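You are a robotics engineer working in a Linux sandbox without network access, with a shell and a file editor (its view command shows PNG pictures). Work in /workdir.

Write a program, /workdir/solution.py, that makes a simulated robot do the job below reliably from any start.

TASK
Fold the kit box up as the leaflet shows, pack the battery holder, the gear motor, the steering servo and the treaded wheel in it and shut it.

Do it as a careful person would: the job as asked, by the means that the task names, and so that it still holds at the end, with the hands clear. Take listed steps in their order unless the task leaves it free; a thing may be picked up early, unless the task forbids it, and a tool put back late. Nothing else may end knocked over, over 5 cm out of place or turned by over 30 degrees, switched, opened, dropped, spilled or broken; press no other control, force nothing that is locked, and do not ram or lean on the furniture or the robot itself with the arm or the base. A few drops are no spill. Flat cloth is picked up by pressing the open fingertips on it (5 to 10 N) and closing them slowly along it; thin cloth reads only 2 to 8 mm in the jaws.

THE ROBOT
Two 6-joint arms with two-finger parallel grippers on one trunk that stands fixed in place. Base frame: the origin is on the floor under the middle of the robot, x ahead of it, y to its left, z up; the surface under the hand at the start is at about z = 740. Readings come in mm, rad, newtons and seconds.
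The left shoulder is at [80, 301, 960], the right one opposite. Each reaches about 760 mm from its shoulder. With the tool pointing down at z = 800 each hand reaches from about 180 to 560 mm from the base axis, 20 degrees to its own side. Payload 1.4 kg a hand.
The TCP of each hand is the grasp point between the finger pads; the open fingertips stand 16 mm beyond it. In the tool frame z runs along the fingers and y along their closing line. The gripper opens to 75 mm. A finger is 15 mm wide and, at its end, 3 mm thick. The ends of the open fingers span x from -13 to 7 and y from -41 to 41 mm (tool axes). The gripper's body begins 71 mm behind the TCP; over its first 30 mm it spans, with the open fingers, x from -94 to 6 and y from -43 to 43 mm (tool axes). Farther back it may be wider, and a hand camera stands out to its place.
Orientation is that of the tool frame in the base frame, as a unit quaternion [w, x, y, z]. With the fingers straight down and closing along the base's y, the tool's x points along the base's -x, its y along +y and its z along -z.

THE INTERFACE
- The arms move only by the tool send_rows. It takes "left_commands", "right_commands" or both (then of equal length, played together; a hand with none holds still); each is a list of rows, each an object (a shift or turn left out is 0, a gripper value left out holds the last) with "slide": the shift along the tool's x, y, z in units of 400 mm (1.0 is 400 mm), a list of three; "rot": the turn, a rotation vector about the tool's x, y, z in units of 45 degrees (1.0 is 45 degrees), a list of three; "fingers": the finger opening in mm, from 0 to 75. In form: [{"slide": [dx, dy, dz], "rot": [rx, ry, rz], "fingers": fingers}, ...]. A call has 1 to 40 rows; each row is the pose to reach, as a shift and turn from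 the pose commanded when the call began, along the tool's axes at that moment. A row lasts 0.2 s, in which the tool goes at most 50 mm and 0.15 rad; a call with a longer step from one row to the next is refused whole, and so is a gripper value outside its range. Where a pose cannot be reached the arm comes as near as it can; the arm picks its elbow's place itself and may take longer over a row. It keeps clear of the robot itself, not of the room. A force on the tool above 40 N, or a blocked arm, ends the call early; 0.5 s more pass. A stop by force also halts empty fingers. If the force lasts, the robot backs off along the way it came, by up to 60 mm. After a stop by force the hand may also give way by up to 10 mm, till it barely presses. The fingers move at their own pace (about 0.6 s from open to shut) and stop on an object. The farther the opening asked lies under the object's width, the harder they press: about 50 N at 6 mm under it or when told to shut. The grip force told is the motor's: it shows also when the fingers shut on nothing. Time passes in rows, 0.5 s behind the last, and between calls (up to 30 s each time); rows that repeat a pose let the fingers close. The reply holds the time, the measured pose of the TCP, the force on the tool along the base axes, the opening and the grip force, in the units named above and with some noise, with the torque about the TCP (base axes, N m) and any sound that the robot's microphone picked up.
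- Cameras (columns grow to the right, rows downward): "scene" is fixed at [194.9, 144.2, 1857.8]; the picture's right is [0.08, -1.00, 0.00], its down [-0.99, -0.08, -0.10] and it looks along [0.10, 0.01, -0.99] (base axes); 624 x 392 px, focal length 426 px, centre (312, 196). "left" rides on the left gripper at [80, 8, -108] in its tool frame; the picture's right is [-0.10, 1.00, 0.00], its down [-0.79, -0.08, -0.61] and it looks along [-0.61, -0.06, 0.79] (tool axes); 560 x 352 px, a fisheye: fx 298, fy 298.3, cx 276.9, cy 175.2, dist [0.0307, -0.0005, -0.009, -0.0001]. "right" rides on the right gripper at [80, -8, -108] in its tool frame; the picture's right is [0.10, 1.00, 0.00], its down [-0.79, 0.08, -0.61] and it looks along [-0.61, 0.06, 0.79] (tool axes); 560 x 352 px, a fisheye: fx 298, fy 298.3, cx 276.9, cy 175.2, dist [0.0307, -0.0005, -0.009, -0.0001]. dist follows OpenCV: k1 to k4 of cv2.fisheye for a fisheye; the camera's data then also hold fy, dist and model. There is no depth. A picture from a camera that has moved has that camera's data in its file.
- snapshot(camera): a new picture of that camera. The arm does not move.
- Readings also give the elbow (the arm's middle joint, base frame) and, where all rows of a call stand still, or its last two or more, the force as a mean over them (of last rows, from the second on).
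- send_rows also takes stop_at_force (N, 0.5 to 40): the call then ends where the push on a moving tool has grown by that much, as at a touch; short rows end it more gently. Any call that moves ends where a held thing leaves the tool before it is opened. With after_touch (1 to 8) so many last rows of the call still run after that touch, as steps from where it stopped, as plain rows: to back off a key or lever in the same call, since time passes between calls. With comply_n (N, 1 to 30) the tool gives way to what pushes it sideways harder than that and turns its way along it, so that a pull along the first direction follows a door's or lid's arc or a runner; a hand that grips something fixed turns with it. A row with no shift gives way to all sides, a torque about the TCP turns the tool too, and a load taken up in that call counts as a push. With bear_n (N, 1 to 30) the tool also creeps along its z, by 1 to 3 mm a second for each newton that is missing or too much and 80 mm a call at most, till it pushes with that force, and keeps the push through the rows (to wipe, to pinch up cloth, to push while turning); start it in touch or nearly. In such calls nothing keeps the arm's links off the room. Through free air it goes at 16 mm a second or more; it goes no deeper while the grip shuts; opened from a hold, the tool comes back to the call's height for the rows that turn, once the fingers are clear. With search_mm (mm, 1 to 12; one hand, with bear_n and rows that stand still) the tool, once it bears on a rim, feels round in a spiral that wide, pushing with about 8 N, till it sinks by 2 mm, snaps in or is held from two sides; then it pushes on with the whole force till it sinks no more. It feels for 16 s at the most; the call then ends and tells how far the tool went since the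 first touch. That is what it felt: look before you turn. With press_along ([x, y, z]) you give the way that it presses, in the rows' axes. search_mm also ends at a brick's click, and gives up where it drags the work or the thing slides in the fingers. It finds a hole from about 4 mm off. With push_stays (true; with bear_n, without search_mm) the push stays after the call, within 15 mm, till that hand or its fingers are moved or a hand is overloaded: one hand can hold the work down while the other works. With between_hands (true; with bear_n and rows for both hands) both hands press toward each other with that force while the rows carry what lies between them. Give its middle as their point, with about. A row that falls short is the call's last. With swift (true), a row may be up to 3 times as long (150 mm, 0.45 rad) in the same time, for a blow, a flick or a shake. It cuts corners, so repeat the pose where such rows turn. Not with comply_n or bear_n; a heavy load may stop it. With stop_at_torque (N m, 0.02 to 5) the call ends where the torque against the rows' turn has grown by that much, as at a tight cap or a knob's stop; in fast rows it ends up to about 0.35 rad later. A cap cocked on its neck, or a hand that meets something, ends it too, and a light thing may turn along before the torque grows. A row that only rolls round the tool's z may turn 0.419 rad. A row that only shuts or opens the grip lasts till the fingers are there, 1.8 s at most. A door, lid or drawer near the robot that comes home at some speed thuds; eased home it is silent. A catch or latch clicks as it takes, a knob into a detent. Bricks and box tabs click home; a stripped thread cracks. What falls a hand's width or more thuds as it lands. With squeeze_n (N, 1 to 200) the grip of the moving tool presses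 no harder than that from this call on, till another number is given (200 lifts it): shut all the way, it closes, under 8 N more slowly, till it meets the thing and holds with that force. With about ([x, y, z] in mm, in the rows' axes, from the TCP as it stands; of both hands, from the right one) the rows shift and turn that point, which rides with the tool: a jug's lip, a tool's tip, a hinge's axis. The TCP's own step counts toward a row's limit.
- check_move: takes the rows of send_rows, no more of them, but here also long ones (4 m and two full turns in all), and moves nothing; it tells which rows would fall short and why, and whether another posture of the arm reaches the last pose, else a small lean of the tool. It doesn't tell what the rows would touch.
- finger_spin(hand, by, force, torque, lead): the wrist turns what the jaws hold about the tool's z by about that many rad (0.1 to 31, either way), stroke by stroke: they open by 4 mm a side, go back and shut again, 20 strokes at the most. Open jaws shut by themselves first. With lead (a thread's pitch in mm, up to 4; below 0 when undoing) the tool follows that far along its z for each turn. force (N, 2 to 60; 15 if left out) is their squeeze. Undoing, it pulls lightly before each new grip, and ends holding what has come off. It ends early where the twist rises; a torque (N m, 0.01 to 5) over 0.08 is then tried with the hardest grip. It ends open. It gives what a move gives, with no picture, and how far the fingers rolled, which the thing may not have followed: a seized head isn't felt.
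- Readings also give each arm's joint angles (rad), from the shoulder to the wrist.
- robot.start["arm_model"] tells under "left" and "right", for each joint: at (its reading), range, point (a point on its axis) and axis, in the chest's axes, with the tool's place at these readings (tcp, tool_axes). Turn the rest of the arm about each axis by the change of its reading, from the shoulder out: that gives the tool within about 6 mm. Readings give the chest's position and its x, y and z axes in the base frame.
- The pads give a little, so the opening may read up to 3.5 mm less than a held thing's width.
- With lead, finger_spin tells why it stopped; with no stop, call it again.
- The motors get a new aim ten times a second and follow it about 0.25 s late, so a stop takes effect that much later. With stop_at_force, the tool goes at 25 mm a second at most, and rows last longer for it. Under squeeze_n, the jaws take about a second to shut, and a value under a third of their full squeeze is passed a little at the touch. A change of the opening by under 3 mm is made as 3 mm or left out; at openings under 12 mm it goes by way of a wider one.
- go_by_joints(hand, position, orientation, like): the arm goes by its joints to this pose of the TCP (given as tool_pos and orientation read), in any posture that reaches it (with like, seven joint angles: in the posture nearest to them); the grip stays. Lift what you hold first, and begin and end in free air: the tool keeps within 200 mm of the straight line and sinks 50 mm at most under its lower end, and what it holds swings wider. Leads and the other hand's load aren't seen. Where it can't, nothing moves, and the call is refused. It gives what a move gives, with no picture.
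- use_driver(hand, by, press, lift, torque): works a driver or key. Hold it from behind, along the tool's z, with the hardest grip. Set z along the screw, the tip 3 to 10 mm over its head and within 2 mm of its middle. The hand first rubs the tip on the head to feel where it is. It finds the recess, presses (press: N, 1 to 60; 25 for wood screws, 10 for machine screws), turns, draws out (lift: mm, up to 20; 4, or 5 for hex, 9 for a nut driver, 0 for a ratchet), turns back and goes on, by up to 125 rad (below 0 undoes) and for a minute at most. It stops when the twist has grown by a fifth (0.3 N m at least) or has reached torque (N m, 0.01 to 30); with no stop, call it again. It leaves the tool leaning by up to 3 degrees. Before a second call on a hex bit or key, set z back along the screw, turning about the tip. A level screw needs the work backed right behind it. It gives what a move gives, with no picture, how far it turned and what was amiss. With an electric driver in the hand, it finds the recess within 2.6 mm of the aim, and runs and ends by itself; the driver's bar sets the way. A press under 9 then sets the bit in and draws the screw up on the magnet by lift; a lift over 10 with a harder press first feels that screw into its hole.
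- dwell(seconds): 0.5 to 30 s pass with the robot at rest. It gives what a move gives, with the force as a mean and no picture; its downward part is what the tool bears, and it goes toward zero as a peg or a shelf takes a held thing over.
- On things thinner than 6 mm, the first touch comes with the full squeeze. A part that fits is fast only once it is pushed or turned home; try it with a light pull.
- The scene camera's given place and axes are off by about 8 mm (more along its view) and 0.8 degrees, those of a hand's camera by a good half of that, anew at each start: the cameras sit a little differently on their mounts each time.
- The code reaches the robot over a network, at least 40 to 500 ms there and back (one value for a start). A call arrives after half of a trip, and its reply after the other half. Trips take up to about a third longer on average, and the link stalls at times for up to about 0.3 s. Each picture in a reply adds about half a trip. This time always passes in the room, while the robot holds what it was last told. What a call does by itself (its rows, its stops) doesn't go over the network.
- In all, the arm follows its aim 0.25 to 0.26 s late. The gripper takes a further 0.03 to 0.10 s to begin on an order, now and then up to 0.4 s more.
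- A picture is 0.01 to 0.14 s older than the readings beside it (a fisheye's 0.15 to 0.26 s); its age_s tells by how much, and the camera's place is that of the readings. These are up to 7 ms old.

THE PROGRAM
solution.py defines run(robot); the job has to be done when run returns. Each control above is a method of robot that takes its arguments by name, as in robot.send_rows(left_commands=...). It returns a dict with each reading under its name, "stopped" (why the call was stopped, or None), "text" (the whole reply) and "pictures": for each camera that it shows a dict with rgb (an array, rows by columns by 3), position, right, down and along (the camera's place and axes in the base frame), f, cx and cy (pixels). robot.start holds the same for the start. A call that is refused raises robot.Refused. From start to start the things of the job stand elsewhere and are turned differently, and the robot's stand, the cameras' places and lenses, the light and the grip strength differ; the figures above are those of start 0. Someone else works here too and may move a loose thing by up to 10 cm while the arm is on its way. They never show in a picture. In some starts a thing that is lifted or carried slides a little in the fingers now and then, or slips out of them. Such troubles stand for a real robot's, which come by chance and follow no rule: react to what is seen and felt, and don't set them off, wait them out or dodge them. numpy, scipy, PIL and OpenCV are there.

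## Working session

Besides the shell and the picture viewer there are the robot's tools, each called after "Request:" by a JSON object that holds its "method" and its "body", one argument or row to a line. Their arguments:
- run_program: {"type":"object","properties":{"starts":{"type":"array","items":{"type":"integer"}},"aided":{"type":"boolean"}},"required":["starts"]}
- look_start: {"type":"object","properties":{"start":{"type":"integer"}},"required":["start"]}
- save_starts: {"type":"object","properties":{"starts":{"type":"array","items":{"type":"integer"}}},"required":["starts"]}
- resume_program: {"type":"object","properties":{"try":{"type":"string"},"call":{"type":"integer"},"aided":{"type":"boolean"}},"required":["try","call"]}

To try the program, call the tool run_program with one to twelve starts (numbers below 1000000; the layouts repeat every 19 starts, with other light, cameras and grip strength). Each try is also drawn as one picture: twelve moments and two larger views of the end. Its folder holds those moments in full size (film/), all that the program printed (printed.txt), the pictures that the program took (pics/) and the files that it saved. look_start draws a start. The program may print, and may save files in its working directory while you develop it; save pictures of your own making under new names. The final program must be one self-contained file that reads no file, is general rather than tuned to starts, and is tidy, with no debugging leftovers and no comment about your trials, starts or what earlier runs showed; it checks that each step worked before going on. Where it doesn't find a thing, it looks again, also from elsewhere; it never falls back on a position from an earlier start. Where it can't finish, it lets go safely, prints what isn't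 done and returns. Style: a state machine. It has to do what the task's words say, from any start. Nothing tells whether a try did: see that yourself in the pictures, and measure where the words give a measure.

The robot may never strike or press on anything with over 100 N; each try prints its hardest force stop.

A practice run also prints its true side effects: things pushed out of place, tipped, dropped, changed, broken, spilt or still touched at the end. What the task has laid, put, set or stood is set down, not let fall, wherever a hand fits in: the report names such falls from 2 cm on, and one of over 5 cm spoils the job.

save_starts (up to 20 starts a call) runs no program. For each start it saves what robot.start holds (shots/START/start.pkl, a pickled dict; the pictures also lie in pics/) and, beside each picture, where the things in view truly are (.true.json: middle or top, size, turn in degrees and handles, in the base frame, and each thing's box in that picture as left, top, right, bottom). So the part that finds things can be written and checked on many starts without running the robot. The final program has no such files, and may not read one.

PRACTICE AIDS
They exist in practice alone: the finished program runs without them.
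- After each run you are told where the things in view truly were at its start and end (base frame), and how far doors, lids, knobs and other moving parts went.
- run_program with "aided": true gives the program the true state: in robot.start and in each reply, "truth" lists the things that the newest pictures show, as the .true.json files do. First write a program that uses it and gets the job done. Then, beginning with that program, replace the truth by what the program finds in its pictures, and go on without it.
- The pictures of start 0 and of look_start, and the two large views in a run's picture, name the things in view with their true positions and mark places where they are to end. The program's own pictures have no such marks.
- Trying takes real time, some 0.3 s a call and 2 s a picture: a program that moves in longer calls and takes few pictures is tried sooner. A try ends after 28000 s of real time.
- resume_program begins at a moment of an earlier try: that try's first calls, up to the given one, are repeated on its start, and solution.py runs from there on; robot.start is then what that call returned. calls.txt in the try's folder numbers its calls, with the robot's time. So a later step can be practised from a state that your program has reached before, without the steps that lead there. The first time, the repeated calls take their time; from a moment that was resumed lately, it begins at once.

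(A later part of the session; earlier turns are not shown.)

```bash
cd /workdir && cat src/40_arm.py
```

```text
# ---------------------------------------------------------------- moving

JOINTS = [0, 1, 3, 4, 5, 6]
STIFFNESS = vec(80, 80, 80, 10, 10, 10) * 1000      # N mm per rad
FRICTION_LAG = np.radians([.25, .6, .4, .3, .4, .3])
USUAL_POSTURE = vec(.6, .8, 1.6, .75, 1.57, 0)
FINGERTIPS = vec(1, 0, 16)
OPEN, FULL_SQUEEZE = 75, 200
# Balls round the hand (x, y, z, radius in the tool frame); the first four ride on the fingers.
HAND_BALLS = np.array([[1, 2, 10, 6], [1, -2, 10, 6], [-10, 6, -42, 19], [-10, -6, -42, 19],
                       [-70, 30, -80, 22], [-70, -30, -80, 22], [-10, 28, -90, 22], [-10, -28, -90, 22],
                       [95, 0, -112, 22], [37, 0, -111, 12], [-46, 0, -132, 35.]])
BALL_SPREAD = np.outer([.5, -.5, .5, -.5] + [0] * 7, Y)
RADII = np.r_[HAND_BALLS[:, 3], 48, 59, 35, 35]     # with the wrist and the forearm
PLATE_FRONT, PLATE_HEIGHT = 170, 810                # the plate that both arms stand on

ROUND_THE_LID = [(60, 400), (-150, 330), (-160, 200), (-160, 60)]

Row = namedtuple('Row', 'aim lag command load fingers')


class Chain:
    """Kinematics of one arm."""

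    def __init__(self, model, chest):
        self.home, self.limits = np.array(model['at'])[JOINTS], np.array(model['range'])[JOINTS]
        self.points, axes = np.array(model['point'])[JOINTS] + chest, np.array(model['axis'])[JOINTS]
        self.axes = axes / norm(axes)[:, None]
        self.tcp, self.tool = np.array(model['tcp']) + chest, nearest_rotation(model['tool_axes'])

    def forward(self, q):
        """Place and axes of the tool, then a point and the axis of each joint."""
        R, t, points, axes = np.eye(3), np.zeros(3), [], []
        for point, axis, angle in zip(self.points, self.axes, np.degrees(q - self.home)):
            points.append(R @ point + t)
            axes.append(R @ axis)
            Q = rot(axis * angle)
            t, R = t + R @ (point - Q @ point), R @ Q
        return R @ self.tcp + t, R @ self.tool, np.array(points), np.array(axes)

    def jacobian(self, q, point=None):
        p, _, points, axes = self.forward(q)
        return np.vstack([np.cross(axes, (p if point is None else point) - points).T, axes.T])

    def margin(self, q):
        return min((q - self.limits[:, 0]).min(), (self.limits[:, 1] - q).min())

    def inverse(self, p, R, q):
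        scale = np.repeat([1 / 200, 1], 3)
        for _ in range(40):
            p1, R1, points, axes = self.forward(q)
            miss = np.r_[p - p1, np.radians(unrot(R @ R1.T))] * scale
            if miss @ miss < 1e-8:
                return q
            J = np.vstack([np.cross(axes, p1 - points).T, axes.T]) * scale[:, None]
            dq = np.linalg.solve(J.T @ J + 1e-4 * np.eye(6), J.T @ miss)
            q = q + dq * min(1, .4 / np.abs(dq).max())
        raise NoWay('a pose is out of reach')


class Arm:
    """Plans rows for one soft arm. They lead the aim by the joints' friction and by the load that is wanted."""
    carrying = False

    def __init__(self, rig, name, start):
        self.rig, self.box, self.name = rig, rig.box, name
        self.chain = Chain(start['arm_model'][name], np.array(start['chest position']))
        self.side = np.sign(self.chain.points[0, 1])
        self.assume(np.zeros(9))
        self.read(start)
        self.commanded = self.reading
        self.sent = Row(self.q, np.zeros(6), self.q, np.zeros(6), OPEN)
        self.rows = []
        self.sag, self.friction = np.zeros(6), FRICTION_LAG
        self.point, self.squeeze = FINGERTIPS, FULL_SQUEEZE
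        view, (p, R) = View(start['pictures'][name]), self.reading
        self.mount = R.T @ (view.p - p), R.T @ view.R
        self.mount_fits = []

    def assume(self, errors):
        """Sets the hidden errors: an offset for each joint (degrees) and the tool's shift in the usual posture."""
        self.errors, self.joint_error, self.twist = errors, np.radians(errors[:6]), np.eye(3)
        self.shift = errors[6:] - self.chain.jacobian(USUAL_POSTURE)[:3] @ self.joint_error

    def read(self, reply):
        w, x, y, z = reply[self.name + '_orientation']
        self.reading = np.array(reply[self.name + '_tool_pos']), Rotation.from_quat([x, y, z, w]).as_matrix()
        self.q = self.chain.inverse(*self.reading, np.array(reply[self.name + '_joint angles'])[JOINTS])
        self.opening = reply[self.name + '_opening']

    def halt(self, q):
        """Drops the queue and takes the arm to stand at these joint readings with no load."""
        self.q, self.rows, self.sent = q, [], Row(q, np.zeros(6), q, np.zeros(6), self.sent.fingers)

    @property
    def other(self):
        return next(arm for arm in self.rig.arms if arm is not self)

    @property
    def last(self):
        return self.rows[-1] if self.rows else self.sent

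    def world_pose(self, q):
        """Where the tool truly is at these joint readings."""
        p, R = self.chain.forward(q + self.joint_error)[:2]
        return p + self.shift, self.twist @ R

    def pose(self, q=None):
        """The working point and the tool's axes in the box frame, as measured or at the given joint readings."""
        p, R = self.world_pose(self.q if q is None else q)
        turn = self.box.axes.T @ R * [1, self.box.mirror, 1]
        return self.box.from_world(p) + turn @ self.point, turn

    @property
    def tip(self):
        return self.pose()[0]

    @property
    def aim(self):
        return self.pose(self.last.aim)[0]

    def solve(self, tip, turn, near=None):
        """Joint readings that bring the working point to a pose in the box frame."""
        p = self.box.to_world(tip - turn @ self.point) - self.shift
        R = self.twist.T @ self.box.axes @ turn * [1, self.box.mirror, 1]
        if near is None:
            bearing = np.arctan2(*(p - self.chain.points[0])[1::-1])
            roll = (bearing - np.arctan2(-R[1, 0], -R[0, 0]) + np.pi) % (2 * np.pi) - np.pi
            near = np.r_[bearing * self.chain.axes[0, 2], USUAL_POSTURE[1:5], roll * self.chain.axes[0, 2]]
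        q = self.chain.inverse(p, R, near + self.joint_error) - self.joint_error
        if self.chain.margin(q) < .02 + .025 * self.rig.caution:
            raise NoWay('a pose is beyond the joints of the %s arm' % self.name)
        return q

    def reaches(self, tip, turn, fingers=0):
        """Whether the arm has room to spare at this pose, so that it can also push there."""
        try:
            q = self.solve(tip, turn)
        except NoWay:
            return False
        return self.chain.margin(q) > .08 and self.off_plate(self.balls(q, fingers)) > 15 and self.room(q, fingers) > 8

    @staticmethod
    def off_plate(balls):
        return (norm(np.maximum([balls[:, 0] - PLATE_FRONT, abs(balls[:, 2] - PLATE_HEIGHT) - 20], 0).T) - RADII).min()

    def balls(self, q, fingers=0):
        p, R, joints, _ = self.chain.forward(q)
        forearm = [joints[3] + (joints[2] - joints[3]) * share for share in (0, .25, .5)]
        return np.vstack([p + (HAND_BALLS[:, :3] + BALL_SPREAD * fingers) @ R.T, joints[4], *forearm])

    def true_balls(self, q, fingers=0):
        return self.balls(q + self.joint_error, fingers) + self.shift

    def room(self, q, fingers):
        return (self.rig.table.room(self.true_balls(q, fingers)) - RADII).min()

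    def clearance(self, row):
        """Room between this arm and the rest of the robot, as aimed and as commanded, or the things round the table."""
        gaps, other = [self.room(row.aim, row.fingers) - 4 * self.rig.caution], self.other.last
        for q, other_q in (row.aim, other.aim), (row.command, other.command):
            mine, theirs = self.balls(q, row.fingers), self.other.balls(other_q, other.fingers)
            gaps += [(norm(mine[:, None] - theirs) - RADII[:, None] - RADII).min(), self.off_plate(mine)]
        return min(gaps)

    def add(self, aim, load, fingers):
        """Queues the command that should bring the joints to these readings under this load."""
        last = self.last
        p, R = self.chain.forward(aim)[:2]
        lag = np.clip(last.lag + (aim - last.aim) * 4 / FRICTION_LAG, -1, 1)
        give = load @ self.chain.jacobian(aim, p + R @ (self.point * [1, self.box.mirror, 1])) / STIFFNESS
        command = np.clip(aim + lag * self.friction + self.sag + give, *(self.chain.limits + [.01, -.01]).T)
        row = Row(aim, lag, command, load, fingers)
        room = self.clearance(row)
        if room < 2 * self.rig.caution - 2 and room < self.clearance(last):
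            raise NoWay('the %s arm would meet something' % self.name)
        if self.rig.caution and np.degrees(aim[2]) < (35 if norm(load[:3]) > 14 else 15) + 5 * self.rig.caution:
            raise NoWay('the %s arm would be stretched too far' % self.name)
        self.rows += self.bridge(last.command, row)

    def bridge(self, command, row):
        """As many rows as it takes to get from a command to a row."""
        (p0, R0), (p1, R1) = self.chain.forward(command)[:2], self.chain.forward(row.command)[:2]
        count = int(max(norm(p1 - p0) / 45, norm(unrot(R1 @ R0.T)) / 7.7)) + 1
        return [row._replace(command=command + (row.command - command) * (i + 1) / count) for i in range(count)]

    def to(self, tip=None, turn=None, push=NOTHING, torque=NOTHING, fingers=None, step=30):
        """Queues a straight move, during which the load on the working point changes to the one given."""
        first = self.last
        tip0, turn0 = self.pose(first.aim)
        shift = NOTHING if tip is None else tip - tip0
        swing = NOTHING if turn is None else unrot(turn @ turn0.T)
        load = np.r_[self.box.axes @ push, self.box.axes @ torque * self.box.mirror] - first.load
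        spread = 0 if fingers is None else fingers - first.fingers
        count = max(norm(shift) / step, norm(shift) / 42 + norm(swing) / 6.3 + norm(load / [4, 4, 8, 1e3, 1e3, 1e3]))
        count = max(1, int(np.ceil(count - 1e-3)))
        for share in np.arange(1, count + 1) / count:
            aim = self.solve(tip0 + shift * share, rot(swing * share) @ turn0, self.last.aim)
            self.add(aim, first.load + load * share, first.fingers + spread * share)
        return self

    def by(self, shift, **how):
        return self.to(self.aim + shift, **how)

    def wait(self, rows, fingers=None):
        self.rows += [self.last if fingers is None else self.last._replace(fingers=fingers)] * rows
        return self

    def encode(self, rows):
        (p0, R0), poses = self.commanded, [self.chain.forward(row.command)[:2] for row in rows]
        return [dict(slide=(R0.T @ (p - p0) / 400).tolist(), rot=(unrot(R0.T @ R) / 45).tolist(),
                     fingers=float(np.clip(row.fingers, 0, OPEN))) for row, (p, R) in zip(rows, poses)]

    def go(self, squeeze=None):
        self.squeeze = squeeze or self.squeeze
        self.rig.play()
        return self

    def sweep(self, goal, fingers):
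        """Queues a move by the joints, which has to keep the hand and its load clear of the table and the box."""
        start, card = self.last.aim, self.box.rim
        for share in steps(0, 1, min(1, 32 / (norm(self.balls(goal) - self.balls(start)).max() + 1))):
            q = start + (goal - start) * share
            balls = self.true_balls(q, fingers)
            gaps = [norm(balls[:, None] - card).min(1) - RADII, balls[:, 2] - RADII - self.box.origin[2] - 20]
            if self.carrying:
                gaps.append(balls[:2, 2].mean() - 9 - card[norm((card - balls[:2].mean(0))[:, :2]) < 48, 2])
            if np.concatenate(gaps).min() < 12:
                raise NoWay('the %s hand would brush the box' % self.name)
            self.add(q, np.zeros(6), fingers)

    def over(self, tip, turn, height):
        """A place at a height over another, drawn in toward the shoulder as far as the arm's reach demands."""
        inward, rise = (self.box.from_world(self.chain.points[0]) - tip) * [1, 1, 0], max(0, height - tip[2])
        for slope in 0, .25, .5, .9:
            with suppress(NoWay):
                self.solve(place := tip + (UP + inward / norm(inward) * slope) * rise, turn)
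                return place
        raise NoWay('the %s hand cannot rise there' % self.name)

    def travel(self, tip, turn, fingers=None, above=70):
        """Queues the way to a pose: up, across and down, as low as is free. A part rather goes round the lid than over."""
        fingers = self.last.fingers if fingers is None else fingers
        start, kept = self.pose(self.last.aim), list(self.rows)
        detours = [ROUND_THE_LID[first:] for first in (2, 1, 0) if self.carrying]
        for height, detour in product(range(above, 280, 35), [[]] + detours):
            try:
                if start[0][2] < height:
                    self.to(self.over(*start, height))
                for at in detour:
                    self.sweep(self.solve(vec(*at, height), facing(-80)), fingers)
                self.sweep(self.solve(self.over(tip, turn, height), turn), fingers)
                return self.to(tip)
            except NoWay as why:
                DEV.setdefault('whys', []).append((height, detour[:1], str(why)))
                self.rows = list(kept)
        raise NoWay('the %s arm finds no way to a pose' % self.name)

    def anchor(self):
        """Takes the fingers to be at their aim: under load the joint readings drift though the fingertips stay."""
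        (p, R), (p1, R1) = self.world_pose(self.q), self.world_pose(self.sent.aim)
        self.shift, self.twist = self.shift + p1 - p, R1 @ R.T @ self.twist
        self.sent = self.sent._replace(aim=self.q)

    def follow(self, way, marks, size, within=5., tries=3):
        """Follows way(value) = (place, axes, push, opening); at each mark it mends the push till the hand is there."""
        extra = NOTHING
        for first, mark in zip(marks, marks[1:]):
            for values in [steps(first, mark, size)] + [[mark]] * (tries - 1):
                for tip, turn, push, fingers in map(way, values):
                    self.to(tip, turn, push + extra, fingers=fingers)
                self.go()
                p, R = self.chain.forward(self.q)[:2]
                J = self.box.axes.T @ self.chain.jacobian(self.q, p + R @ self.point)[:3]
                extra = extra + 1.3 * np.linalg.solve(J / STIFFNESS @ J.T + 2 * np.eye(3), self.aim - self.tip)
                extra = np.clip(extra, -8, 8)
                if norm(self.aim - self.tip) < within:
                    break
            if norm(self.aim - self.tip) > within + 10:
                raise Trouble('the %s hand is held up' % self.name)
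        return self

    def arrive(self):
        """Plays the queue, which ends in free air, and learns from the miss how the joints sag and stick."""
        if self.rows:
            self.wait(1).go()
            miss = np.clip(self.sent.aim - self.q, -.01, .01) * (abs(self.sent.lag) > .9)
            self.sag, self.friction = self.sag + miss * .25, np.maximum(self.friction + miss * self.sent.lag * .25, 0)
        return self

    def settle(self, within=1.8):
        """Arrives, and goes again while the hand is off to one side."""
        for _ in range(3):
            goal = self.arrive().sent
            if norm((self.tip - self.aim)[:2]) < within:
                break
            self.sent = goal._replace(aim=self.q)
            self.add(goal.aim, goal.load, goal.fingers)
        return self


class HandView(View):
    """A new picture from a hand, with both arms masked."""

    def __init__(self, arm):
        arm.arrive().assume(arm.errors)
        super().__init__(arm.rig.robot.snapshot(camera=arm.name)['pictures'][arm.name])
        self.arm, self.q, (self.p, self.R), other = arm, arm.q, arm.mount, arm.other
        if arm.opening > OPEN - 2 and len(arm.mount_fits) < 9:
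            fix = fit_mount(self, OPEN)
            arm.mount_fits += [] if fix is None else [fix]
        for body in hand_bodies(arm.opening):
            self.from_tool(NOTHING, np.eye(3)).hide(body)
        self.in_world()
        p, R = other.world_pose(other.q)
        for body in hand_bodies(other.opening):
            self.hide(p + body @ R.T, 8)
        for centre, radius in zip(other.balls(other.q)[8:], RADII[8:]):
            self.hide(centre + np.vstack([np.eye(3), -np.eye(3)]) * radius * 1.3, 8)

    @property
    def mount(self):
        fix = np.median(self.arm.mount_fits or [np.zeros(6)], 0)
        return self.arm.mount[0] + fix[:3], rot(fix[3:]) @ self.arm.mount[1]

    def from_tool(self, p, R):
        self.p, self.R = p + R @ self.mount[0], R @ self.mount[1]
        return self

    def in_world(self):
        return self.from_tool(*self.arm.world_pose(self.q))

    def in_box(self):
        box, (p, R) = self.arm.box, self.arm.world_pose(self.q)
        return self.from_tool(box.from_world(p), box.axes.T @ R)

    def vote(self, likeness):
        """A likeness between 0 and 1 for each pixel, as a vote between -1 and 1 for each cell of the table."""
        return sample((2 * likeness - 1) * (1 - self.hidden), self.in_world().project(GRID))


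class Rig:
    """The robot with its cameras. A Kalman filter tracks the box's place and the hidden errors of both arms."""
    heard, caution = '', 0

    def __init__(self, robot):
        self.robot, self.box, self.table = robot, Box(), Table(np.ones(GRID.shape[:2]))
        self.parts = {}
        self.arms = [Arm(self, name, robot.start) for name in ('left', 'right')]
        self.spread = np.diag(np.r_[15, 15, 1.5, 2, [.7, 1, 1.5, 3, 1.5, 1.5, 6, 6, 4] * 2] ** 2.)

    @property
    def rear(self):
        """The arm on the lid's side."""
        return self.arms[self.box.mirror < 0]

    @property
    def fore(self):
        return self.rear.other

    def play(self):
        """Sends the queued rows of both arms together."""
        while any(arm.rows for arm in self.arms):
            count = min(40, max(len(arm.rows) for arm in self.arms))
            batch = {arm: (arm.rows + [arm.last] * count)[:count] for arm in self.arms if arm.rows}
            reply = self.robot.send_rows(squeeze_n=min(arm.squeeze for arm in batch),
                                         **{arm.name + '_commands': arm.encode(rows) for arm, rows in batch.items()})
            self.heard += reply['text']
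            fell_short = 'out of reach' in reply['text'] or 'would meet' in reply['text']
            for arm, rows in batch.items():
                arm.read(reply)
                arm.rows, arm.sent = arm.rows[count:], rows[-1]
                arm.commanded = arm.reading if reply['stopped'] or fell_short else arm.chain.forward(arm.sent.command)[:2]
                if 'left the tool' in (reply['stopped'] or '') and not arm.carrying:
                    # Card that gives way in the fingers reads like a thing that was lost.
                    row = min(count, max(1, int(re.search(r'row (\d+)', reply['text'] + ' row 40')[1])))
                    arm.rows = arm.bridge(arm.q, rows[row - 1]) + rows[row:] + arm.rows
                elif reply['stopped'] or fell_short:
                    arm.halt(arm.q)
                    fell_short = True
            if fell_short:
                raise Trouble('a move was cut short')

    def check(self, holds, failure):
        if not holds:
            raise Trouble(failure)

    def stirred(self, shift=6., turn=2.):
        """Notes that the box may have been pushed by about this much."""
        self.spread[[0, 1, 3], [0, 1, 3]] += vec(shift, shift, turn) ** 2

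    def sensitivity(self, view):
        """How the pose of a view's hand in the box frame depends on the filter's state."""
        box, arm = self.box, view.arm
        H, first, J = np.zeros((6, 22)), 4 + 9 * self.arms.index(arm), arm.chain.jacobian(view.q)
        H[:3, :3] = -np.eye(3)
        H[:, 3] = -np.r_[np.radians(np.cross(UP, arm.world_pose(view.q)[0] - box.origin)), UP]
        H[:, first:first + 6] = np.vstack([np.radians(J - arm.chain.jacobian(USUAL_POSTURE))[:3], J[3:]])
        H[:3, first + 6:first + 9] = np.eye(3)
        return block_diag(box.axes, box.axes * box.mirror).T @ H

    def prior(self, view):
        H = self.sensitivity(view)
        return H @ self.spread @ H.T + np.diag(np.repeat([2., .6], 3) ** 2)

    def fit(self, view, place, guesses):
        """The best fit that begins with the box at this place."""
        box, tool = self.box, view.arm.world_pose(view.q)[0]
        pivot = box.from_world(tool)
        move = np.r_[box.moved(place).from_world(tool) - pivot, UP * (box.yaw - place[2]) * box.mirror]
        fits = [fit_box(view.in_box(), {**box.angles, **guess}, box.doubt, pivot, self.prior(view), 24, move)
                for guess in ({}, *guesses)]
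        return min(fits, key=lambda f: f.mismatch)

    def learn(self, view, *guesses):
        """Measures the box in a view, also if it has been moved. Guesses are other crease angles that it may have."""
        box, arm, spread = self.box, view.arm, self.spread.copy()
        fit = self.fit(view, box.place, guesses)
        card = view.vote(view.card) * (self.table.maps[0] > 0)
        place = search_box(box, card, view.p, box.yaw + np.arange(-45, 46, 5))
        self.stirred(norm((place - box.place)[:2]), abs(place[2] - box.yaw))
        moved = self.fit(view, place, guesses)
        if moved.mismatch < .7 * fit.mismatch - 500 and moved.agreeing > fit.agreeing:
            fit = moved
        else:
            self.spread = spread
        self.seen = view, fit
        if fit.share < .5 or fit.agreeing < 25:
            raise Trouble('the box does not look as it should')
        box.angles, box.doubt, prior = fit.angles, fit.doubt, self.prior(view)
        gain = self.spread @ self.sensitivity(view).T @ np.linalg.inv(prior)
        change, self.spread = gain @ fit.move, self.spread - gain @ (prior - fit.spread) @ gain.T
        box.origin, box.yaw = box.origin + change[:3], box.yaw + change[3]
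        for each, errors in zip(self.arms, change[4:].reshape(2, 9)):
            each.assume(each.errors + errors)
        (p, R), seen = arm.world_pose(view.q), box.axes @ fit.R @ view.mount[1].T
        arm.shift, arm.twist = arm.shift + box.to_world(fit.p) - seen @ view.mount[0] - p, seen @ R.T
        return view

    def look(self, arm, *guesses):
        return self.learn(HandView(arm), *guesses)
```

```bash
cd /workdir && cat src/44_survey.py src/45_place.py src/46_parts.py src/47_plan.py
```

```text
# ---------------------------------------------------------------- surveying

# Where a hand looks from: ahead, out to its own side, turned outward by, tilted up by. The first is its place of rest.
LOOKOUTS = [(250, 320, 15, 0), (310, 320, 20, 25), (310, 130, -10, 25), (250, 130, -10, 0)]


def lookout(arm, x, y, yaw, tilt, height=230):
    turn = rot(UP * yaw * arm.side) @ rot(Y * -tilt) @ DOWN
    return arm.box.pose_from_world(vec(x, y * arm.side, TABLE_HEIGHT + height), turn)


def park(arm, at=LOOKOUTS[0]):
    arm.point = FINGERTIPS
    tip, turn = lookout(arm, *at)
    if norm(arm.aim - tip) > 25 or arm.last.fingers < OPEN:
        arm.travel(tip, turn, fingers=OPEN).arrive()
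    return arm


def poll(views, likenesses):
    """The mean vote of several views on each cell; near and steep views count the most."""
    weights = [norm(GRID - view.in_world().p) ** -4 * (sample(view.hidden, view.project(GRID)) == 0) for view in views]
    votes = [view.vote(likeness) for view, likeness in zip(views, likenesses)]
    return (np.sum(np.multiply(weights, votes), 0) / (np.sum(weights, 0) + 1e-14)).astype('f4')


def survey(rig, swing=0):
    """Looks over the table with both hands, from poses that are turned and raised by swing."""
    views = []
    for arm in sorted(rig.arms, key=lambda arm: -arm.tip[2]):
        park(arm)
    for arm in rig.arms:
        views += [HandView(park(arm, (x, y, yaw + swing, tilt, 230 + swing))) for x, y, yaw, tilt in LOOKOUTS[::-1]]
    DEV['views'] = views
    take_stock(rig, views)


def take_stock(rig, views):
    """Finds the box, the parts and the free part of the table."""
    box, colours = rig.box, [Colours(view.in_world()) for view in views]
    card = poll(views, [c.maps['card'] for c in colours])
    *box.origin[:2], box.yaw = search_box(box, card, np.mean([view.p for view in views], 0), np.arange(-90, 270, 5))
    box.mirror = 1 if box.yaw < 90 else -1
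    rig.stirred(25, 5)
    shown = [(sample(view.hidden, view.project(box.rim)) == 0).mean() for view in views]
    fitted = set()
    for i in np.argsort(shown)[::-1]:
        if shown[i] > .3:
            with suppress(Trouble):
                fitted.add(rig.learn(views[i]).arm)
                views[i].arm.assume(views[i].arm.errors)
    if len(fitted) < 2:
        raise Trouble('the box is not to be seen')
    colours = [Colours(view.in_world()) for view in views]
    free = box.footprint | (poll(views, [c.maps['table'] for c in colours]) > 0)
    for kind in KINDS:
        found = [(part.score - norm(part.at - c.view.p) / 1500, part) for c in colours if (part := find_part(c, kind))]
        if found:
            part = rig.parts[kind.name] = max(found, key=lambda pair: pair[0])[1]
            free |= norm(GRID - part.at) < 45
        else:
            rig.parts.pop(kind.name, None)
    rig.table = Table(free)


# ---------------------------------------------------------------- placing the box

def hold_down(arm, at, turn, press, bias=NOTHING, fingers=OPEN):
    """Sets the open fingers on flat card and leaves them pressing on it."""
    arm.point = FINGERTIPS
    arm.travel(vec(*at, 14), turn, fingers).settle(4).by(-11 * UP, step=6).to(push=bias - press * UP).go()


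def lift_off(arm):
    arm.to().by(70 * UP).go()


def drag(rig, goal):
    """Presses the shut fingers of both hands on flat card and slides the box to a place (x, y, yaw)."""
    box = rig.box
    swing = (goal[2] - box.yaw) * box.mirror
    shift = box.from_world(vec(*goal[:2], box.origin[2])) + rot(UP * swing) @ MIDDLE - MIDDLE

    def way(spot, share):
        return rot(UP * swing * share) @ (vec(*spot, 3) - MIDDLE) + MIDDLE + shift * share

    def hold(arm, spots):
        for tilt, spot in product((0, 20, 35), spots):
            outward = (way(spot, .5) - box.from_world(arm.chain.points[0])) * [1, 1, 0]
            turn = rot(np.cross(outward, UP) / norm(outward) * tilt) @ facing(0)
            if all(arm.reaches(way(spot, share) + UP * z, turn) for share, z in product((0, .5, 1.1), (0, 75))):
                return spot, turn
        raise NoWay('the %s hand cannot slide the box there' % arm.name)

    rear, fore = rig.rear, rig.fore
    holds = {rear: hold(rear, product((0, 60, -60), (260, 200, 150))), fore: hold(fore, product((-30, -60, 10), (-35, 20)))}
    for arm, (spot, turn) in holds.items():
        arm.travel(way(spot, 0) + 70 * UP, turn, fingers=OPEN)
        rig.look(arm)
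    for arm, (spot, turn) in holds.items():
        arm.to(way(spot, 0) + 12 * UP, fingers=0).by(-12 * UP, step=6).to(push=-10 * UP)
    rig.play()
    for share in steps(0, 1, 14 / (norm(shift) + abs(swing) * 3.5)):
        for arm, (spot, turn) in holds.items():
            speed = (way(spot, share) - way(spot, share - .01)) * 100
            ahead = speed / max(norm(speed), 15)
            arm.to(way(spot, share) + 9 * ahead, push=4.3 * ahead - 10 * UP)
        for arm in holds:
            arm.wait(len(arm.other.rows) - len(arm.rows))
    for arm in holds:
        arm.wait(2).to(push=-8 * UP).to().by(70 * UP).wait(1, fingers=OPEN)
    rig.play()
    box.origin[:2], box.yaw = goal[:2], goal[2]
    rig.stirred(8, 3)
    rig.look(fore)


# ---------------------------------------------------------------- carrying the parts

PADS = vec(-2, 0, 9)
GENTLE_SQUEEZE = 30
# Skew is the hand's turn from the part's long axis; the hand leans outward by tilt.
Grip = namedtuple('Grip', 'arm skew tilt')


def top_of(kind, part):
    top = np.array(list(product(np.linspace(-.5, .5, 9), np.linspace(-.5, .5, 7), [1])))
    top = top[norm(top[:, :2]) < .51] if kind.length == kind.width else top
    return top * [kind.length, kind.width, 18] @ rot(UP * part.yaw).T + part.at


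def other_things(rig, kind):
    """Points on raised card and on the other parts."""
    rim = rig.box.rim
    tops = [top_of(other, rig.parts[other.name]) for other in KINDS if other is not kind and other.name in rig.parts]
    return np.vstack([rim[rim[:, 2] > TABLE_HEIGHT + 10], *tops])


def span(kind, skew):
    """How far the fingers have to open to pass round a part."""
    off = abs(wrap(skew, 90)) * (kind.length > kind.width)
    return (kind.width if abs(wrap(skew, 180)) < 45 else kind.length) / cosd(off) + 25 * sind(off)


def gripping(grip, part):
    """The hand's pose when it holds a part."""
    return grip.arm.box.pose_from_world(part.at + UP * (10 + 6 * sind(grip.tilt)),
                                        rot(UP * (part.yaw + grip.skew)) @ rot(Y * -grip.tilt) @ DOWN)


def has_room(grip, part, opening, things, margin):
    """Whether the arm reaches a part with this grip and the hand keeps clear of other things there."""
    arm, (tip, turn) = grip.arm, gripping(grip, part)
    arm.point = PADS
    x, y, z = ((arm.box.from_world(things) - tip) @ turn + PADS - FINGERTIPS).T
    if np.any((-110 < z) & (z < margin) & (abs(y) < opening / 2 + 3 - .28 * z + margin)
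              & (np.maximum(1.16 * z - 5, -95) - margin < x) & (x < 6 + margin)):
        return False
    if not all(arm.reaches(at, turn, opening) for at in (tip, tip + 65 * UP, tip + 35 * UP - 50 * turn[:, 2])):
        return False
    balls = arm.true_balls(arm.solve(tip, turn))[4:]
    return min(np.minimum(norm(balls[:, None] - things).min(1) - 4, balls[:, 2] - TABLE_HEIGHT) - RADII[4:]) > 4


def grips(rig, kind, part, square):
    """The ways to take a part, the best first. Only a square grip tells well how the part will lie in the hand."""
    things, is_round = other_things(rig, kind), kind.length == kind.width
    options = []
    for arm, skew, tilt in product(rig.arms, range(0, 360, 15), (12, 22, 32) if square else (0, 12, 22, 32, 40, 45)):
        outward = (part.at - arm.chain.points[0])[:2]
        roll = abs(wrap(part.yaw + skew - atand(*outward[::-1])))
        off = abs(wrap(skew, 180)) * (not is_round)
        if roll < 110 and norm(outward) < 510 + 4.2 * tilt and off in ((0,) if square else (0, 15, 30, 90)):
            options.append((1.5 * off + tilt + roll / 5 + norm(outward) / 10, Grip(arm, skew, tilt)))
    for _, grip in sorted(options, key=lambda option: option[0]):
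        if has_room(grip, part, min(OPEN, span(kind, grip.skew) + 24), things, 3):
            yield grip


def pick_up(rig, kind, grip):
    """Looks at a part closely and takes it. Tells whether it was still where the grip was planned for."""
    arm, planned = grip.arm, rig.parts[kind.name]
    park(arm.other)
    arm.point = PADS
    tip, turn = gripping(grip, planned)
    arm.travel(tip + 35 * UP - 50 * turn[:, 2], turn, fingers=OPEN)
    part = find_part(Colours(HandView(arm)), kind, planned.at, 160, rig.box.origin[2])
    rig.check(part, 'the %s is not where it was' % kind.name)
    turned = wrap(part.yaw - planned.yaw, 180) * (kind.length > kind.width)
    part = rig.parts[kind.name] = part._replace(yaw=planned.yaw + turned)
    say('   part', kind.name, ints(part.at[:2]), 'moved', ints(part.at - planned.at), ints(turned), ints(part.score * 100), arm.name, grip[1:])
    if norm(part.at - planned.at) > 20 or abs(turned) > 15:
        return False
    tip, turn = gripping(grip, part)
    arm.to(tip + 26 * UP, turn, fingers=min(OPEN, span(kind, grip.skew) + 24)).settle().to(tip, step=9).wait(1).go()
    rig.check(norm(arm.tip - tip) < 9, 'the fingers do not get round the %s' % kind.name)
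    arm.wait(2, fingers=0).go(GENTLE_SQUEEZE)
    rig.check(kind.width - 9 < arm.opening < span(kind, grip.skew) + 10, 'the %s is not held well' % kind.name)
    arm.carrying = True
    return True


def put_down(rig, kind, grip, goal):
    arm, (tip, turn), held = grip.arm, gripping(grip, goal), grip.arm.opening
    into_box = is_packed(rig, goal)
    arm.travel(tip + (58 if into_box else 20) * UP, turn, above=77 if into_box else 42).settle()
    rig.check(arm.opening > min(held, kind.width) - 9, 'the %s has slipped out' % kind.name)
    arm.to(tip + 10 * UP, step=16).to(tip, push=-2 * UP, step=5).wait(1).to().go()
    arm.carrying = False
    rig.parts[kind.name] = goal
    arm.wait(2, fingers=arm.opening + (10 if into_box else 24)).go(FULL_SQUEEZE)
    arm.by(15 * UP, step=8).by(50 * UP).go()


def move_part(rig, kind, goals, square=False):
    """Carries a part to the first of the goals that some grip allows; tells whether there was one."""
    for _ in range(4):
        things = other_things(rig, kind)
        ways = ((grip, goal) for grip in grips(rig, kind, rig.parts[kind.name], square) for goal in goals(grip)
                if has_room(grip, goal, span(kind, grip.skew) + 8, things, 0))
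        grip, goal = next(ways, (None, None))
        if grip is None:
            return False
        if pick_up(rig, kind, grip):
            put_down(rig, kind, grip, goal)
            return True
    raise Trouble('the %s does not stay where it is' % kind.name)


def distance_to(area, points):
    return sample(cv2.distanceTransform(1 - area, cv2.DIST_L2, 5) * CELL, cells(points)).ravel()


def lay_aside(rig, kind, area, suits=lambda grip: True):
    """Moves a part to the nearest free spot within easy reach that lies outside an area of the table."""
    spots, part = GRID[::5, ::5].reshape(-1, 3), rig.parts[kind.name]
    spots = spots[(distance_to(area, spots) > 60) & (rig.table.support(spots) > 60)]
    spots = spots[norm((spots[:, None] - other_things(rig, kind))[..., :2]).min(1) > 65]

    def goals(grip):
        outward = (spots - grip.arm.chain.points[0])[:, :2]
        cost = norm(spots - part.at) + 3 * np.maximum([abs(norm(outward) - 345) - 105, abs(spots[:, 1]) - 400], 0).sum(0)
        for i in np.argsort(cost)[:30]:
            goal = Sighting(vec(*spots[i, :2], part.at[2]), atand(*outward[i, ::-1]) - grip.skew, 0)
            if any(suits(square) for square in grips(rig, kind, goal, True)):
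                yield goal

    if not move_part(rig, kind, goals):
        raise NoWay('the %s cannot be moved to a better place' % kind.name)


def is_packed(rig, part):
    return part is not None and all(abs(rig.box.from_world(part.at))[:2] < [62, 56])


def slots(rig, kind, grip):
    """The free corners of the box; a long and a short part share each of its two rows."""
    box = rig.box
    packed = [(other, box.from_world(part.at)) for other in KINDS
              if other is not kind and is_packed(rig, part := rig.parts.get(other.name))]
    first = 1 if grip.arm is rig.rear else -1
    for row, end in product((first, -first), (1, -1)):
        if not any(at[1] * row > 0 and (at[0] * end > 0 or (other.length > 60) == (kind.length > 60)) for other, at in packed):
            at = vec(end * (66 - kind.length / 2), 2 + row * (52 - kind.width / 2), 3)
            yield Sighting(box.to_world(at), atand(*box.axes[1::-1, 0]) - grip.skew, 0)


def look_inside(rig):
    """Notes which parts lie in the box."""
    arm = rig.fore
    park(arm.other)
    arm.point = FINGERTIPS
    arm.travel(vec(-15, -10, 150), DOWN, fingers=OPEN)
    colours = Colours(rig.look(arm).in_world())
    for kind in KINDS:
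        part = find_part(colours, kind, rig.box.origin, 110, rig.box.origin[2] + 3)
        if part:
            rig.parts[kind.name] = part
            say('   inside', kind.name, ints(rig.box.from_world(part.at)[:2]), ints(part.score * 100))
        elif is_packed(rig, rig.parts.get(kind.name)):
            del rig.parts[kind.name]


def pack_part(rig, kind):
    def packable(grip):
        return any(has_room(grip, slot, kind.width + 8, other_things(rig, kind), 0) for slot in slots(rig, kind, grip))

    for _ in range(3):
        rig.check(kind.name in rig.parts, 'the %s is not to be seen' % kind.name)
        if is_packed(rig, rig.parts[kind.name]):
            return
        if move_part(rig, kind, lambda grip: slots(rig, kind, grip), square=True):
            look_inside(rig)
        else:
            lay_aside(rig, kind, rig.box.footprint, packable)
    rig.check(is_packed(rig, rig.parts.get(kind.name)), 'the %s is not in the box' % kind.name)


# ---------------------------------------------------------------- finding room to work

class Rehearsal(Rig):
    """A copy of the rig on which every move simply comes true. It shows whether work has room with the box at a place."""

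    def __init__(self, rig, place, caution):
        shared = {id(rig): self, id(rig.robot): None, id(rig.table): rig.table}
        self.__dict__ = deepcopy(rig.__dict__, shared)
        self.area = np.max([rig.box.moved(at).footprint for at in np.linspace(rig.box.place, place, 12)], 0)
        *self.box.origin[:2], self.box.yaw = place
        for arm in self.arms:
            arm.point = FINGERTIPS
            arm.halt(arm.solve(*lookout(arm, *LOOKOUTS[0])))
        self.caution = caution

    def play(self):
        """Marks the area of the table where the hands come low."""
        for arm in self.arms:
            for row in arm.rows:
                balls = arm.true_balls(row.aim, row.fingers)
                for i in np.flatnonzero(balls[:, 2] - RADII < TABLE_HEIGHT + 26):
                    cv2.circle(self.area, cells(balls[i]).round().astype(int).tolist(), round(RADII[i] / CELL), 1, -1)
            arm.sent, arm.rows = arm.last, []
            arm.q, arm.opening = arm.sent.aim, arm.sent.fingers

    def look(self, arm, *guesses):
        self.play()

    def check(self, holds, failure):
        pass


def rehearse(rig, place, works, caution):
    """The rig as it would be after these works with the box at this place, or None if they have no room."""
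    with suppress(NoWay):
        rehearsal = Rehearsal(rig, place, caution)
        for work in works:
            work(rehearsal)
        return rehearsal


def apart(place, other):
    return norm((place - other) * [1, 1, 3])


def find_station(rig, works, best):
    """Rehearses as many of the works as have room together, with the box as near to the best place as may be."""
    box = rig.box
    best = vec(best[0], best[1] * box.mirror, best[2] if box.mirror > 0 else 180 - best[2])
    offsets = np.array(list(product(range(-60, 61, 12), range(-60, 81, 20), range(-18, 19, 6))))
    places = [place for place in best + offsets[np.argsort(apart(offsets, 0))]
              if rig.table.support(box.moved(place).to_world(block(-60, 60, -130, 280))).min() > 8
              and rig.table.room(box.moved(place).rim).min() > 10]
    trials = [(box.place, 1)] * bool(apart(box.place, best) < 35) + [(at, c) for c in (2, 1) for at in places[:70]]
    for chosen, (place, caution) in product((works, works[:1]), trials):
        if rehearsal := rehearse(rig, place, chosen, caution):
            return rehearsal, chosen
    raise NoWay('there is no room to work on the box')


def bring_to_station(rig, coming):
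    """Clears the parts out of the way of the coming steps and slides the box to where the next ones have room."""
    box, plans = rig.box, []
    for station, group in groupby((step for step in coming if step.station), lambda step: step.station):
        plans.append(find_station(plans[-1][0] if plans else rig, [step.work for step in group], station))
    area, goal, works = np.max([rehearsal.area for rehearsal, _ in plans], 0), plans[0][0].box.place, plans[0][1]
    say('station', ints(goal), len(works))
    for kind in KINDS:
        rig.check(kind.name in rig.parts, 'the %s is not to be seen' % kind.name)
        part = rig.parts[kind.name]
        if distance_to(area, top_of(kind, part)).min() < 8 or not any(grips(rig, kind, part, True)):
            lay_aside(rig, kind, area)
    lag = vec(0, 0, 3)
    for tries in range(7):
        if apart(goal, box.place) < 18 + 4 * tries and rehearse(rig, box.place, works, 1 - tries / 6):
            return
        way = (goal - box.place) * min(1, 190 / (apart(goal, box.place) + 1))
        aim = box.place + way + np.clip(way, -lag, lag)
        drag(rig, aim)
        lag = np.minimum(abs(aim - box.place), [20, 20, 6])
    raise Trouble('the box does not slide to its place')
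```

```bash
cd /workdir && cat src/60_lid.py; cat dev/log.py dev/e2.py; cat b.sh r.sh o.sh; cat dev/ed.py
```

```text
# ---------------------------------------------------------------- the lid

def ray(angle):
    return vec(0, cosd(angle), sind(angle))


def pitched(tilt):
    """Tool axes with the hand leaning toward the box's front by this angle."""
    return rot(X * tilt) @ DOWN


def on_lid(back, lid, along=153.):
    """A point on the lid's middle line; along is measured from its hinge."""
    return vec(0, 81.6, 1.5) + ray(back) * 47.9 + ray(back + lid) * along


def between(table, stage):
    return [np.interp(stage, range(len(table)), column) for column in zip(*table)]


# The angles of the back wall, the lid and the flap, and the pull along the lid.
LID_LIFT = [(0, 0, 75, 0), (12, 14, 64, 2), (42, 14, 24, 6), (68, 2, 10, 3), (14, 0, 76, 0)]


def lift_lid(rig, arm):
    """Pulls the lid up by its flap, so that the back wall's crease gives and the lid stays off the table."""
    arm.point = FINGERTIPS

    def hand(stage):
        back, lid, flap, pull = between(LID_LIFT, stage)
        return on_lid(back, lid) + ray(back + lid + flap) * 13, pitched(back + lid + flap - 90), ray(back + lid + 15) * pull, 0

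    tip, turn = hand(0)[:2]
    arm.travel(tip + vec(0, 20, 45), turn, fingers=50)
    rig.look(arm)
    hold_down(arm.other, (0, 0), pitched(30), 25, -2 * Y, fingers=0)
    arm.to(tip + 10 * Y).to(tip, fingers=12, step=4).wait(2, fingers=0).go()
    arm.follow(hand, range(len(LID_LIFT)), .15, 8, 2)
    arm.wait(2, fingers=40).by(45 * UP).go()
    rig.box.expect({'back': 16, 'lid': -2, 'flap': 45})


# The angles of the back wall and the lid, the leading fingertip's place along the lid, the tilt, push and opening.
UNDER_LID = [(0, 5, 135, -52, 0, 0), (15, 45, 128, -48, 1, 0), (35, 40, 105, -48, 1, 0)]
BACK_UP = UNDER_LID + [(45, 35, 50, -50, 2, 0), (60, 28, 10, -50, 3, 0), (91, 28, 4, -45, 5, 0)]
LID_OVER = UNDER_LID + [(84, 18, 90, -40, 2, 0), (86, 45, 75, -32, 2.5, 40), (87, 70, 66, -30, 2.5, OPEN)]


def push_lid(arm, path):
    """Gets under the lid's end and pushes the lid from behind."""
    arm.point = FINGERTIPS

    def hand(stage):
        back, lid, along, tilt, push, opening = between(path, stage)
        finger = on_lid(back, lid, along) + ray(back + lid - 90) * 2
        return finger + ray(tilt) * (opening / 2 + 2), pitched(tilt), ray(back + lid + 75) * push, opening

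    tip, turn = hand(0)[:2]
    arm.travel(tip + 75 * Y, turn, fingers=0, above=120).to(tip).go()
    arm.follow(hand, [0, 3, 5], .15, 3)


def raise_back(rig, arm):
    """Pushes the back wall up against the ears; it then springs back halfway."""
    push_lid(arm, BACK_UP)
    arm.wait(15).to(vec(0, 130, 45), pitched(-52)).to(vec(0, 290, 45)).go()
    rig.box.expect({'back': 41, 'lid': 0})


def lower_lid(rig):
    """One hand stops the box from sliding, the other pushes the lid over till the flap hangs above the front wall."""
    rig.fore.point = FINGERTIPS
    rig.fore.travel(vec(0, -100, 33), pitched(60), fingers=0).to(vec(0, -83, 33), step=8)
    push_lid(rig.rear, LID_OVER)
    rig.box.expect({'back': 90, 'lid': 65}, 4)


def tuck_flap(rig):
    """The fore hand bends the flap in by its edge and takes it down behind the front wall; the other backs the box."""
    rear, fore, box = rig.rear, rig.fore, rig.box

    def hand(slope, flap, push=0):
        finger = on_lid(90, slope - 90) + ray(slope + flap) * 31 + ray(slope + flap - 90) * 1.5
        return finger + ray(48) * 18, pitched(48), push * Y, 36

    def tucking(stage):
        return hand(*between([(slope, 66, 0), (157, 88, 2.5), (158, 110, 3), (169, 103, 3)], stage))

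    fore.by(-50 * Y).to(hand(156, 45)[0] + ray(120) * 45, pitched(48), fingers=36)
    rig.stirred(5, 1)
    rig.look(fore)
    slope = box.angles['back'] + box.angles['lid']
    fore.to(hand(slope, 45)[0] + ray(120) * 18).settle(2).to(tucking(0)[0], step=6).go()
    stop = vec(0, 84, 43) + ray(-58) * 25
    rear.by(vec(0, 15, 12)).to(stop + vec(0, 25, 12), pitched(-58), fingers=48).to(stop + 7 * UP, step=8).settle(3)
    rear.by(-7 * UP).to(push=vec(0, -2, -12)).go()
    fore.follow(tucking, [0, 1], .2, 4)
    box.expect({'lid': 67, 'flap': 80})
    rig.stirred(5, 1)
    rig.look(fore)
    fore.follow(tucking, [1, 2, 2.5], .15, 4).follow(tucking, [2.5, 3], .15, 8, 1)
    fore.to(fore.tip - ray(48) * 18 + ray(20) * 18, pitched(20), push=vec(0, 2, -3)).go()
    fore.to(fore.tip + ray(20) * 18 - ray(0) * 18, pitched(0), push=-1.5 * UP).by(vec(0, -8, 8)).by(25 * UP).go()
    box.expect({'back': 88, 'lid': 86, 'flap': 92}, 3)
    checkpoint(rig, 'tucked')


def press_lid(rig):
    rear, fore = rig.rear, rig.fore
    fore.to(vec(0, -52, 85), pitched(15), fingers=0).to(vec(0, -52, 48), push=-4 * UP, step=6).to(push=-9 * UP).wait(20).go()
    rear.to().by(vec(0, 15, 10)).by(60 * UP).go()
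    fore.to().by(10 * UP, step=3).by(70 * UP).go()
    rig.box.expect({'back': 88, 'lid': 93, 'flap': 85}, 3)



# ======== DEV ONLY
import pickle, sys, traceback, base64, zlib, io
np.set_printoptions(suppress=True, precision=1, linewidth=170)
OUT = open('out.txt', 'w'); TRUE = {}; SHOWN = {}; DEV = dict(n=0, look=0)
def say(*a): print(*a, file=OUT, flush=True)
def ints(v): return ','.join('%.0f' % x for x in np.ravel(v)).replace('-0,', '0,')
TN = {'left side': 'side-', 'right side': 'side+', 'left front ear': 'front ear-', 'right front ear': 'front ear+', 'left back ear': 'back ear-', 'right back ear': 'back ear+', 'front wall': 'front', 'wall top': 'top', 'inner wall': 'inner', 'back wall': 'back', 'lid': 'lid', 'lid flap': 'flap', 'left lid wing': 'wing-', 'right lid wing': 'wing+'}
def short(n): return n.replace('front ear', 'fe').replace('back ear', 'be').replace('side', 's').replace('wing', 'w')
def note_truth(r):
    T = r.get('truth', [])
    for t in T:
        if t['name'] == 'kit box': TRUE['box'] = np.array([*t['centre'], t['yaw'], t['tilt']])
    for t in T:
        if 'now' in t:
            n = TN[t['name'][8:]]
            if abs(TRUE.get('box', [0] * 4)[3]) > 90: n = n.translate(str.maketrans('+-', '-+'))
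            TRUE[n] = np.array([t['now']])
        elif not t['name'].startswith('kit'): TRUE[t['name'].split()[1]] = np.array([*t['centre'], t['yaw'], t['tilt']])
def changes():
    o = []
    for k, v in TRUE.items():
        if np.abs(v - SHOWN.get(k, 0)).max() > 1.6: SHOWN[k] = v; o.append(short(k) + '=' + ints(v))
    return ' '.join(sorted(o))
def caller():
    f = sys._getframe(2)
    while f.f_code.co_name in ('go', 'play', '__init__', 'look', 'dlook', 'dplay', 'settle', 'arrive'): f = f.f_back
    return f.f_code.co_name
class Proxy:
    def __init__(s, r): s.r = r; s.start = r.start; s.Refused = r.Refused; note_truth(r.start)
    def __getattr__(s, n):
        def f(**k):
            r = getattr(s.r, n)(**k); DEV['n'] += 1; note_truth(r); DEV['reply'] = r
            if n != 'snapshot':
                extra = [l for l in r['text'].split('\n') if l and not l.startswith(('left_', 'right_', 'chest', 'time')) and 'allow a turn' not in l]
                if extra or r.get('stopped'): say('   !', n, str(extra)[:200])
            return r
        return f
_play, _look = Rig.play, Rig.learn
def dplay(rig, **k):
    arms = [a for a in rig.arms if a.rows]
    try: return _play(rig, **k)
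    finally:
        c = changes()
        for a in arms:
            tip, R = a.pose(); t0, R0 = a.pose(a.sent.aim); p, Q = a.chain.forward(a.q)[:2]
            J = a.chain.jacobian(a.q, p + Q @ a.point)[:3].T / STIFFNESS[:, None]
            F = rig.box.axes.T @ np.linalg.lstsq(J / FRICTION_LAG[:, None], (a.sent.command - a.q - a.sent.lag * a.friction - a.sag) / FRICTION_LAG, rcond=None)[0]
            say('%s%d' % ('*' if c else '#', DEV['n']), a.name[0], caller(), ints(t0), 'e' + ints(tip - t0), 'r' + ints(unrot(R @ R0.T)), 'F' + ints(-rig.box.axes.T @ DEV['reply'][a.name + '_ft_force']), 'o%.0f' % a.opening + ('/%.0f' % DEV['reply'][a.name + '_finger_force']).replace('/0', '').replace('/-0', ''), c); c = ''
def overlay(view, fit, tag):
    im = view.rgb[..., ::-1].copy(); im[view.hidden > 0, 0] = 110; view.p, view.R = fit.p, fit.R
    for u in view.project(folded(fit.angles, RIM + UP * 1.5)): cv2.circle(im, tuple(np.clip(u * 8, -1e4, 1e4).astype(int).tolist()), 4, (0, 255, 0), -1, shift=3)
    if view.k is not None: im = np.ascontiguousarray(im[::-1, ::-1])
    cv2.imwrite('look%03d%s.png' % (DEV['n'], tag), im)
def dlook(rig, view, *g, **k):
    arm = view.arm; t0, R0 = arm.pose(view.q); DEV['look'] += 1; rig.seen = None; big = [n for n, d in rig.box.doubt.items() if d > 4]
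    try: return _look(rig, view, *g, **k)
    finally:
        if rig.seen:
            view, fit = rig.seen; rig.seen = None; overlay(view, fit, arm.name[0] + (str(DEV['look']) if caller() == 'take_stock' else '')); t, R = arm.pose(view.q); b = rig.box
            say('L%d' % DEV['n'], arm.name[0], caller(), '%d/%.2f/%.0f' % (fit.agreeing, fit.share, fit.mismatch), 'd' + ints(t - t0), 'r' + ints(unrot(R @ R0.T)), 'boxerr' + ints(np.r_[b.origin[:2], b.yaw] - TRUE['box'][[0, 1, 3]]) if 'box' in TRUE else 'box' + ints([*b.origin[:2], b.yaw]),
                *['%s %.0f~%.0f(%s)' % (short(n), fit.angles[n], d, ints(TRUE.get(n, []))) for n, d in fit.doubt.items() if n in big or abs(fit.angles[n] - TRUE.get(n, fit.angles[n])) > 4])
Rig.play, Rig.learn = dplay, dlook
class Pk(pickle.Pickler):
    def persistent_id(s, o):
        if isinstance(o, Proxy): return 'robot'
        if (isinstance(o, type) or type(o) is type(say)) and globals().get(o.__name__) is o and o is not Rotation: return o.__name__
class Upk(pickle.Unpickler):
    def persistent_load(s, i): return DEV['robot'] if i == 'robot' else globals()[i]
def checkpoint(obj, tag):
    if isinstance(obj, Rehearsal): return
    obj = DEV.get('job', obj)
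    f = io.BytesIO(); Pk(f).dump((obj, DEV['n'], dict(SHOWN), dict(TRUE))); open('cp_%03d.txt' % DEV['n'], 'w').write(base64.b64encode(zlib.compress(f.getvalue())).decode()); say('== CP', DEV['n'], tag)
def run(robot):
    DEV['robot'] = robot = Proxy(robot); obj = None
    if RESUME:
        obj, DEV['n'], s, t = Upk(io.BytesIO(zlib.decompress(base64.b64decode(RESUME)))).load(); SHOWN.update(s); TRUE.update({**t, **TRUE})
    else: changes()
    try: main(robot, obj)
    except Exception: say('\n'.join(l for l in traceback.format_exc().split('\n') if '^^' not in l and 'File' not in l)[-500:])
def snap(tag, *cams):
    if 'DRY' in globals(): return
    for c in cams or ('scene',):
        r = DEV['robot'].snapshot(camera=c); im = r['pictures'][c]['rgb'][..., ::-1]
        cv2.imwrite('s%s_%s.png' % (tag, c[0]), im if c == 'scene' else im[::-1, ::-1])
    say('   ', tag, changes())
def main(robot, job):
    state = getattr(job, FIRST) if job else None
    DEV['job'] = job = job or Job(robot); state = state or job.survey; n = 0
    while state:
        try:
            if state == job.work: checkpoint(job, job.steps[0].work.__name__)
            state = state()
        except Trouble as trouble:
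            say('!! TROUBLE', job.steps[0].work.__name__, trouble, [f.name for f in traceback.extract_tb(trouble.__traceback__)][2:6], changes())
            job.troubles.append(str(trouble)); state = job.recover; n += 1
            if n >= STOP: snap('t', 'scene', 'left', 'right'); return
    say('== END', len(job.steps), 'left', *[short(k) + '=' + ints(v) for k, v in TRUE.items() if k in ('lid', 'flap', 'back')])
FIRST, STOP = 'work', 1
# b.sh [run cp]: dev build
cd /workdir; cat src/*.py dev/log.py dev/e2.py > solution.py
if [ -n "$1" ]; then echo "RESUME = '$(cat runs/$1*/cp_$(printf %03d $2).txt)'" >> solution.py; else echo "RESUME = None" >> solution.py; fi
# r.sh [pattern] [width]: filtered logs of all starts of the last run
cd /workdir; N=${RUN:-$(ls runs | tail -1 | cut -c1-3)}; for d in runs/$N*; do echo "$d"; grep -E "${1:-^!!|^==|station|Error|   !}" $d/out.txt | cut -c1-${2:-170}; done
# o.sh [grep-pattern] [run]
cd /workdir; D=$(ls -d runs/${2}* | tail -1); grep -E "${1:-.}" $D/out.txt
import glob
def path(f): return glob.glob('/workdir/src/%s*'%f)[0] if isinstance(f,int) else f
def sub(f,a,b):
    f=path(f);s=open(f).read(); assert s.count(a)==1,(f,a,s.count(a)); open(f,'w').write(s.replace(a,b))
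def cut(f,a,b,new):
    "replace from the start of a up to (not including) b; b None = end"
    f=path(f);s=open(f).read(); assert s.count(a)==1,(f,a,s.count(a)); i=s.index(a);j=len(s) if b is None else s.index(b,i+1); open(f,'w').write(s[:i]+new+s[j:])
```

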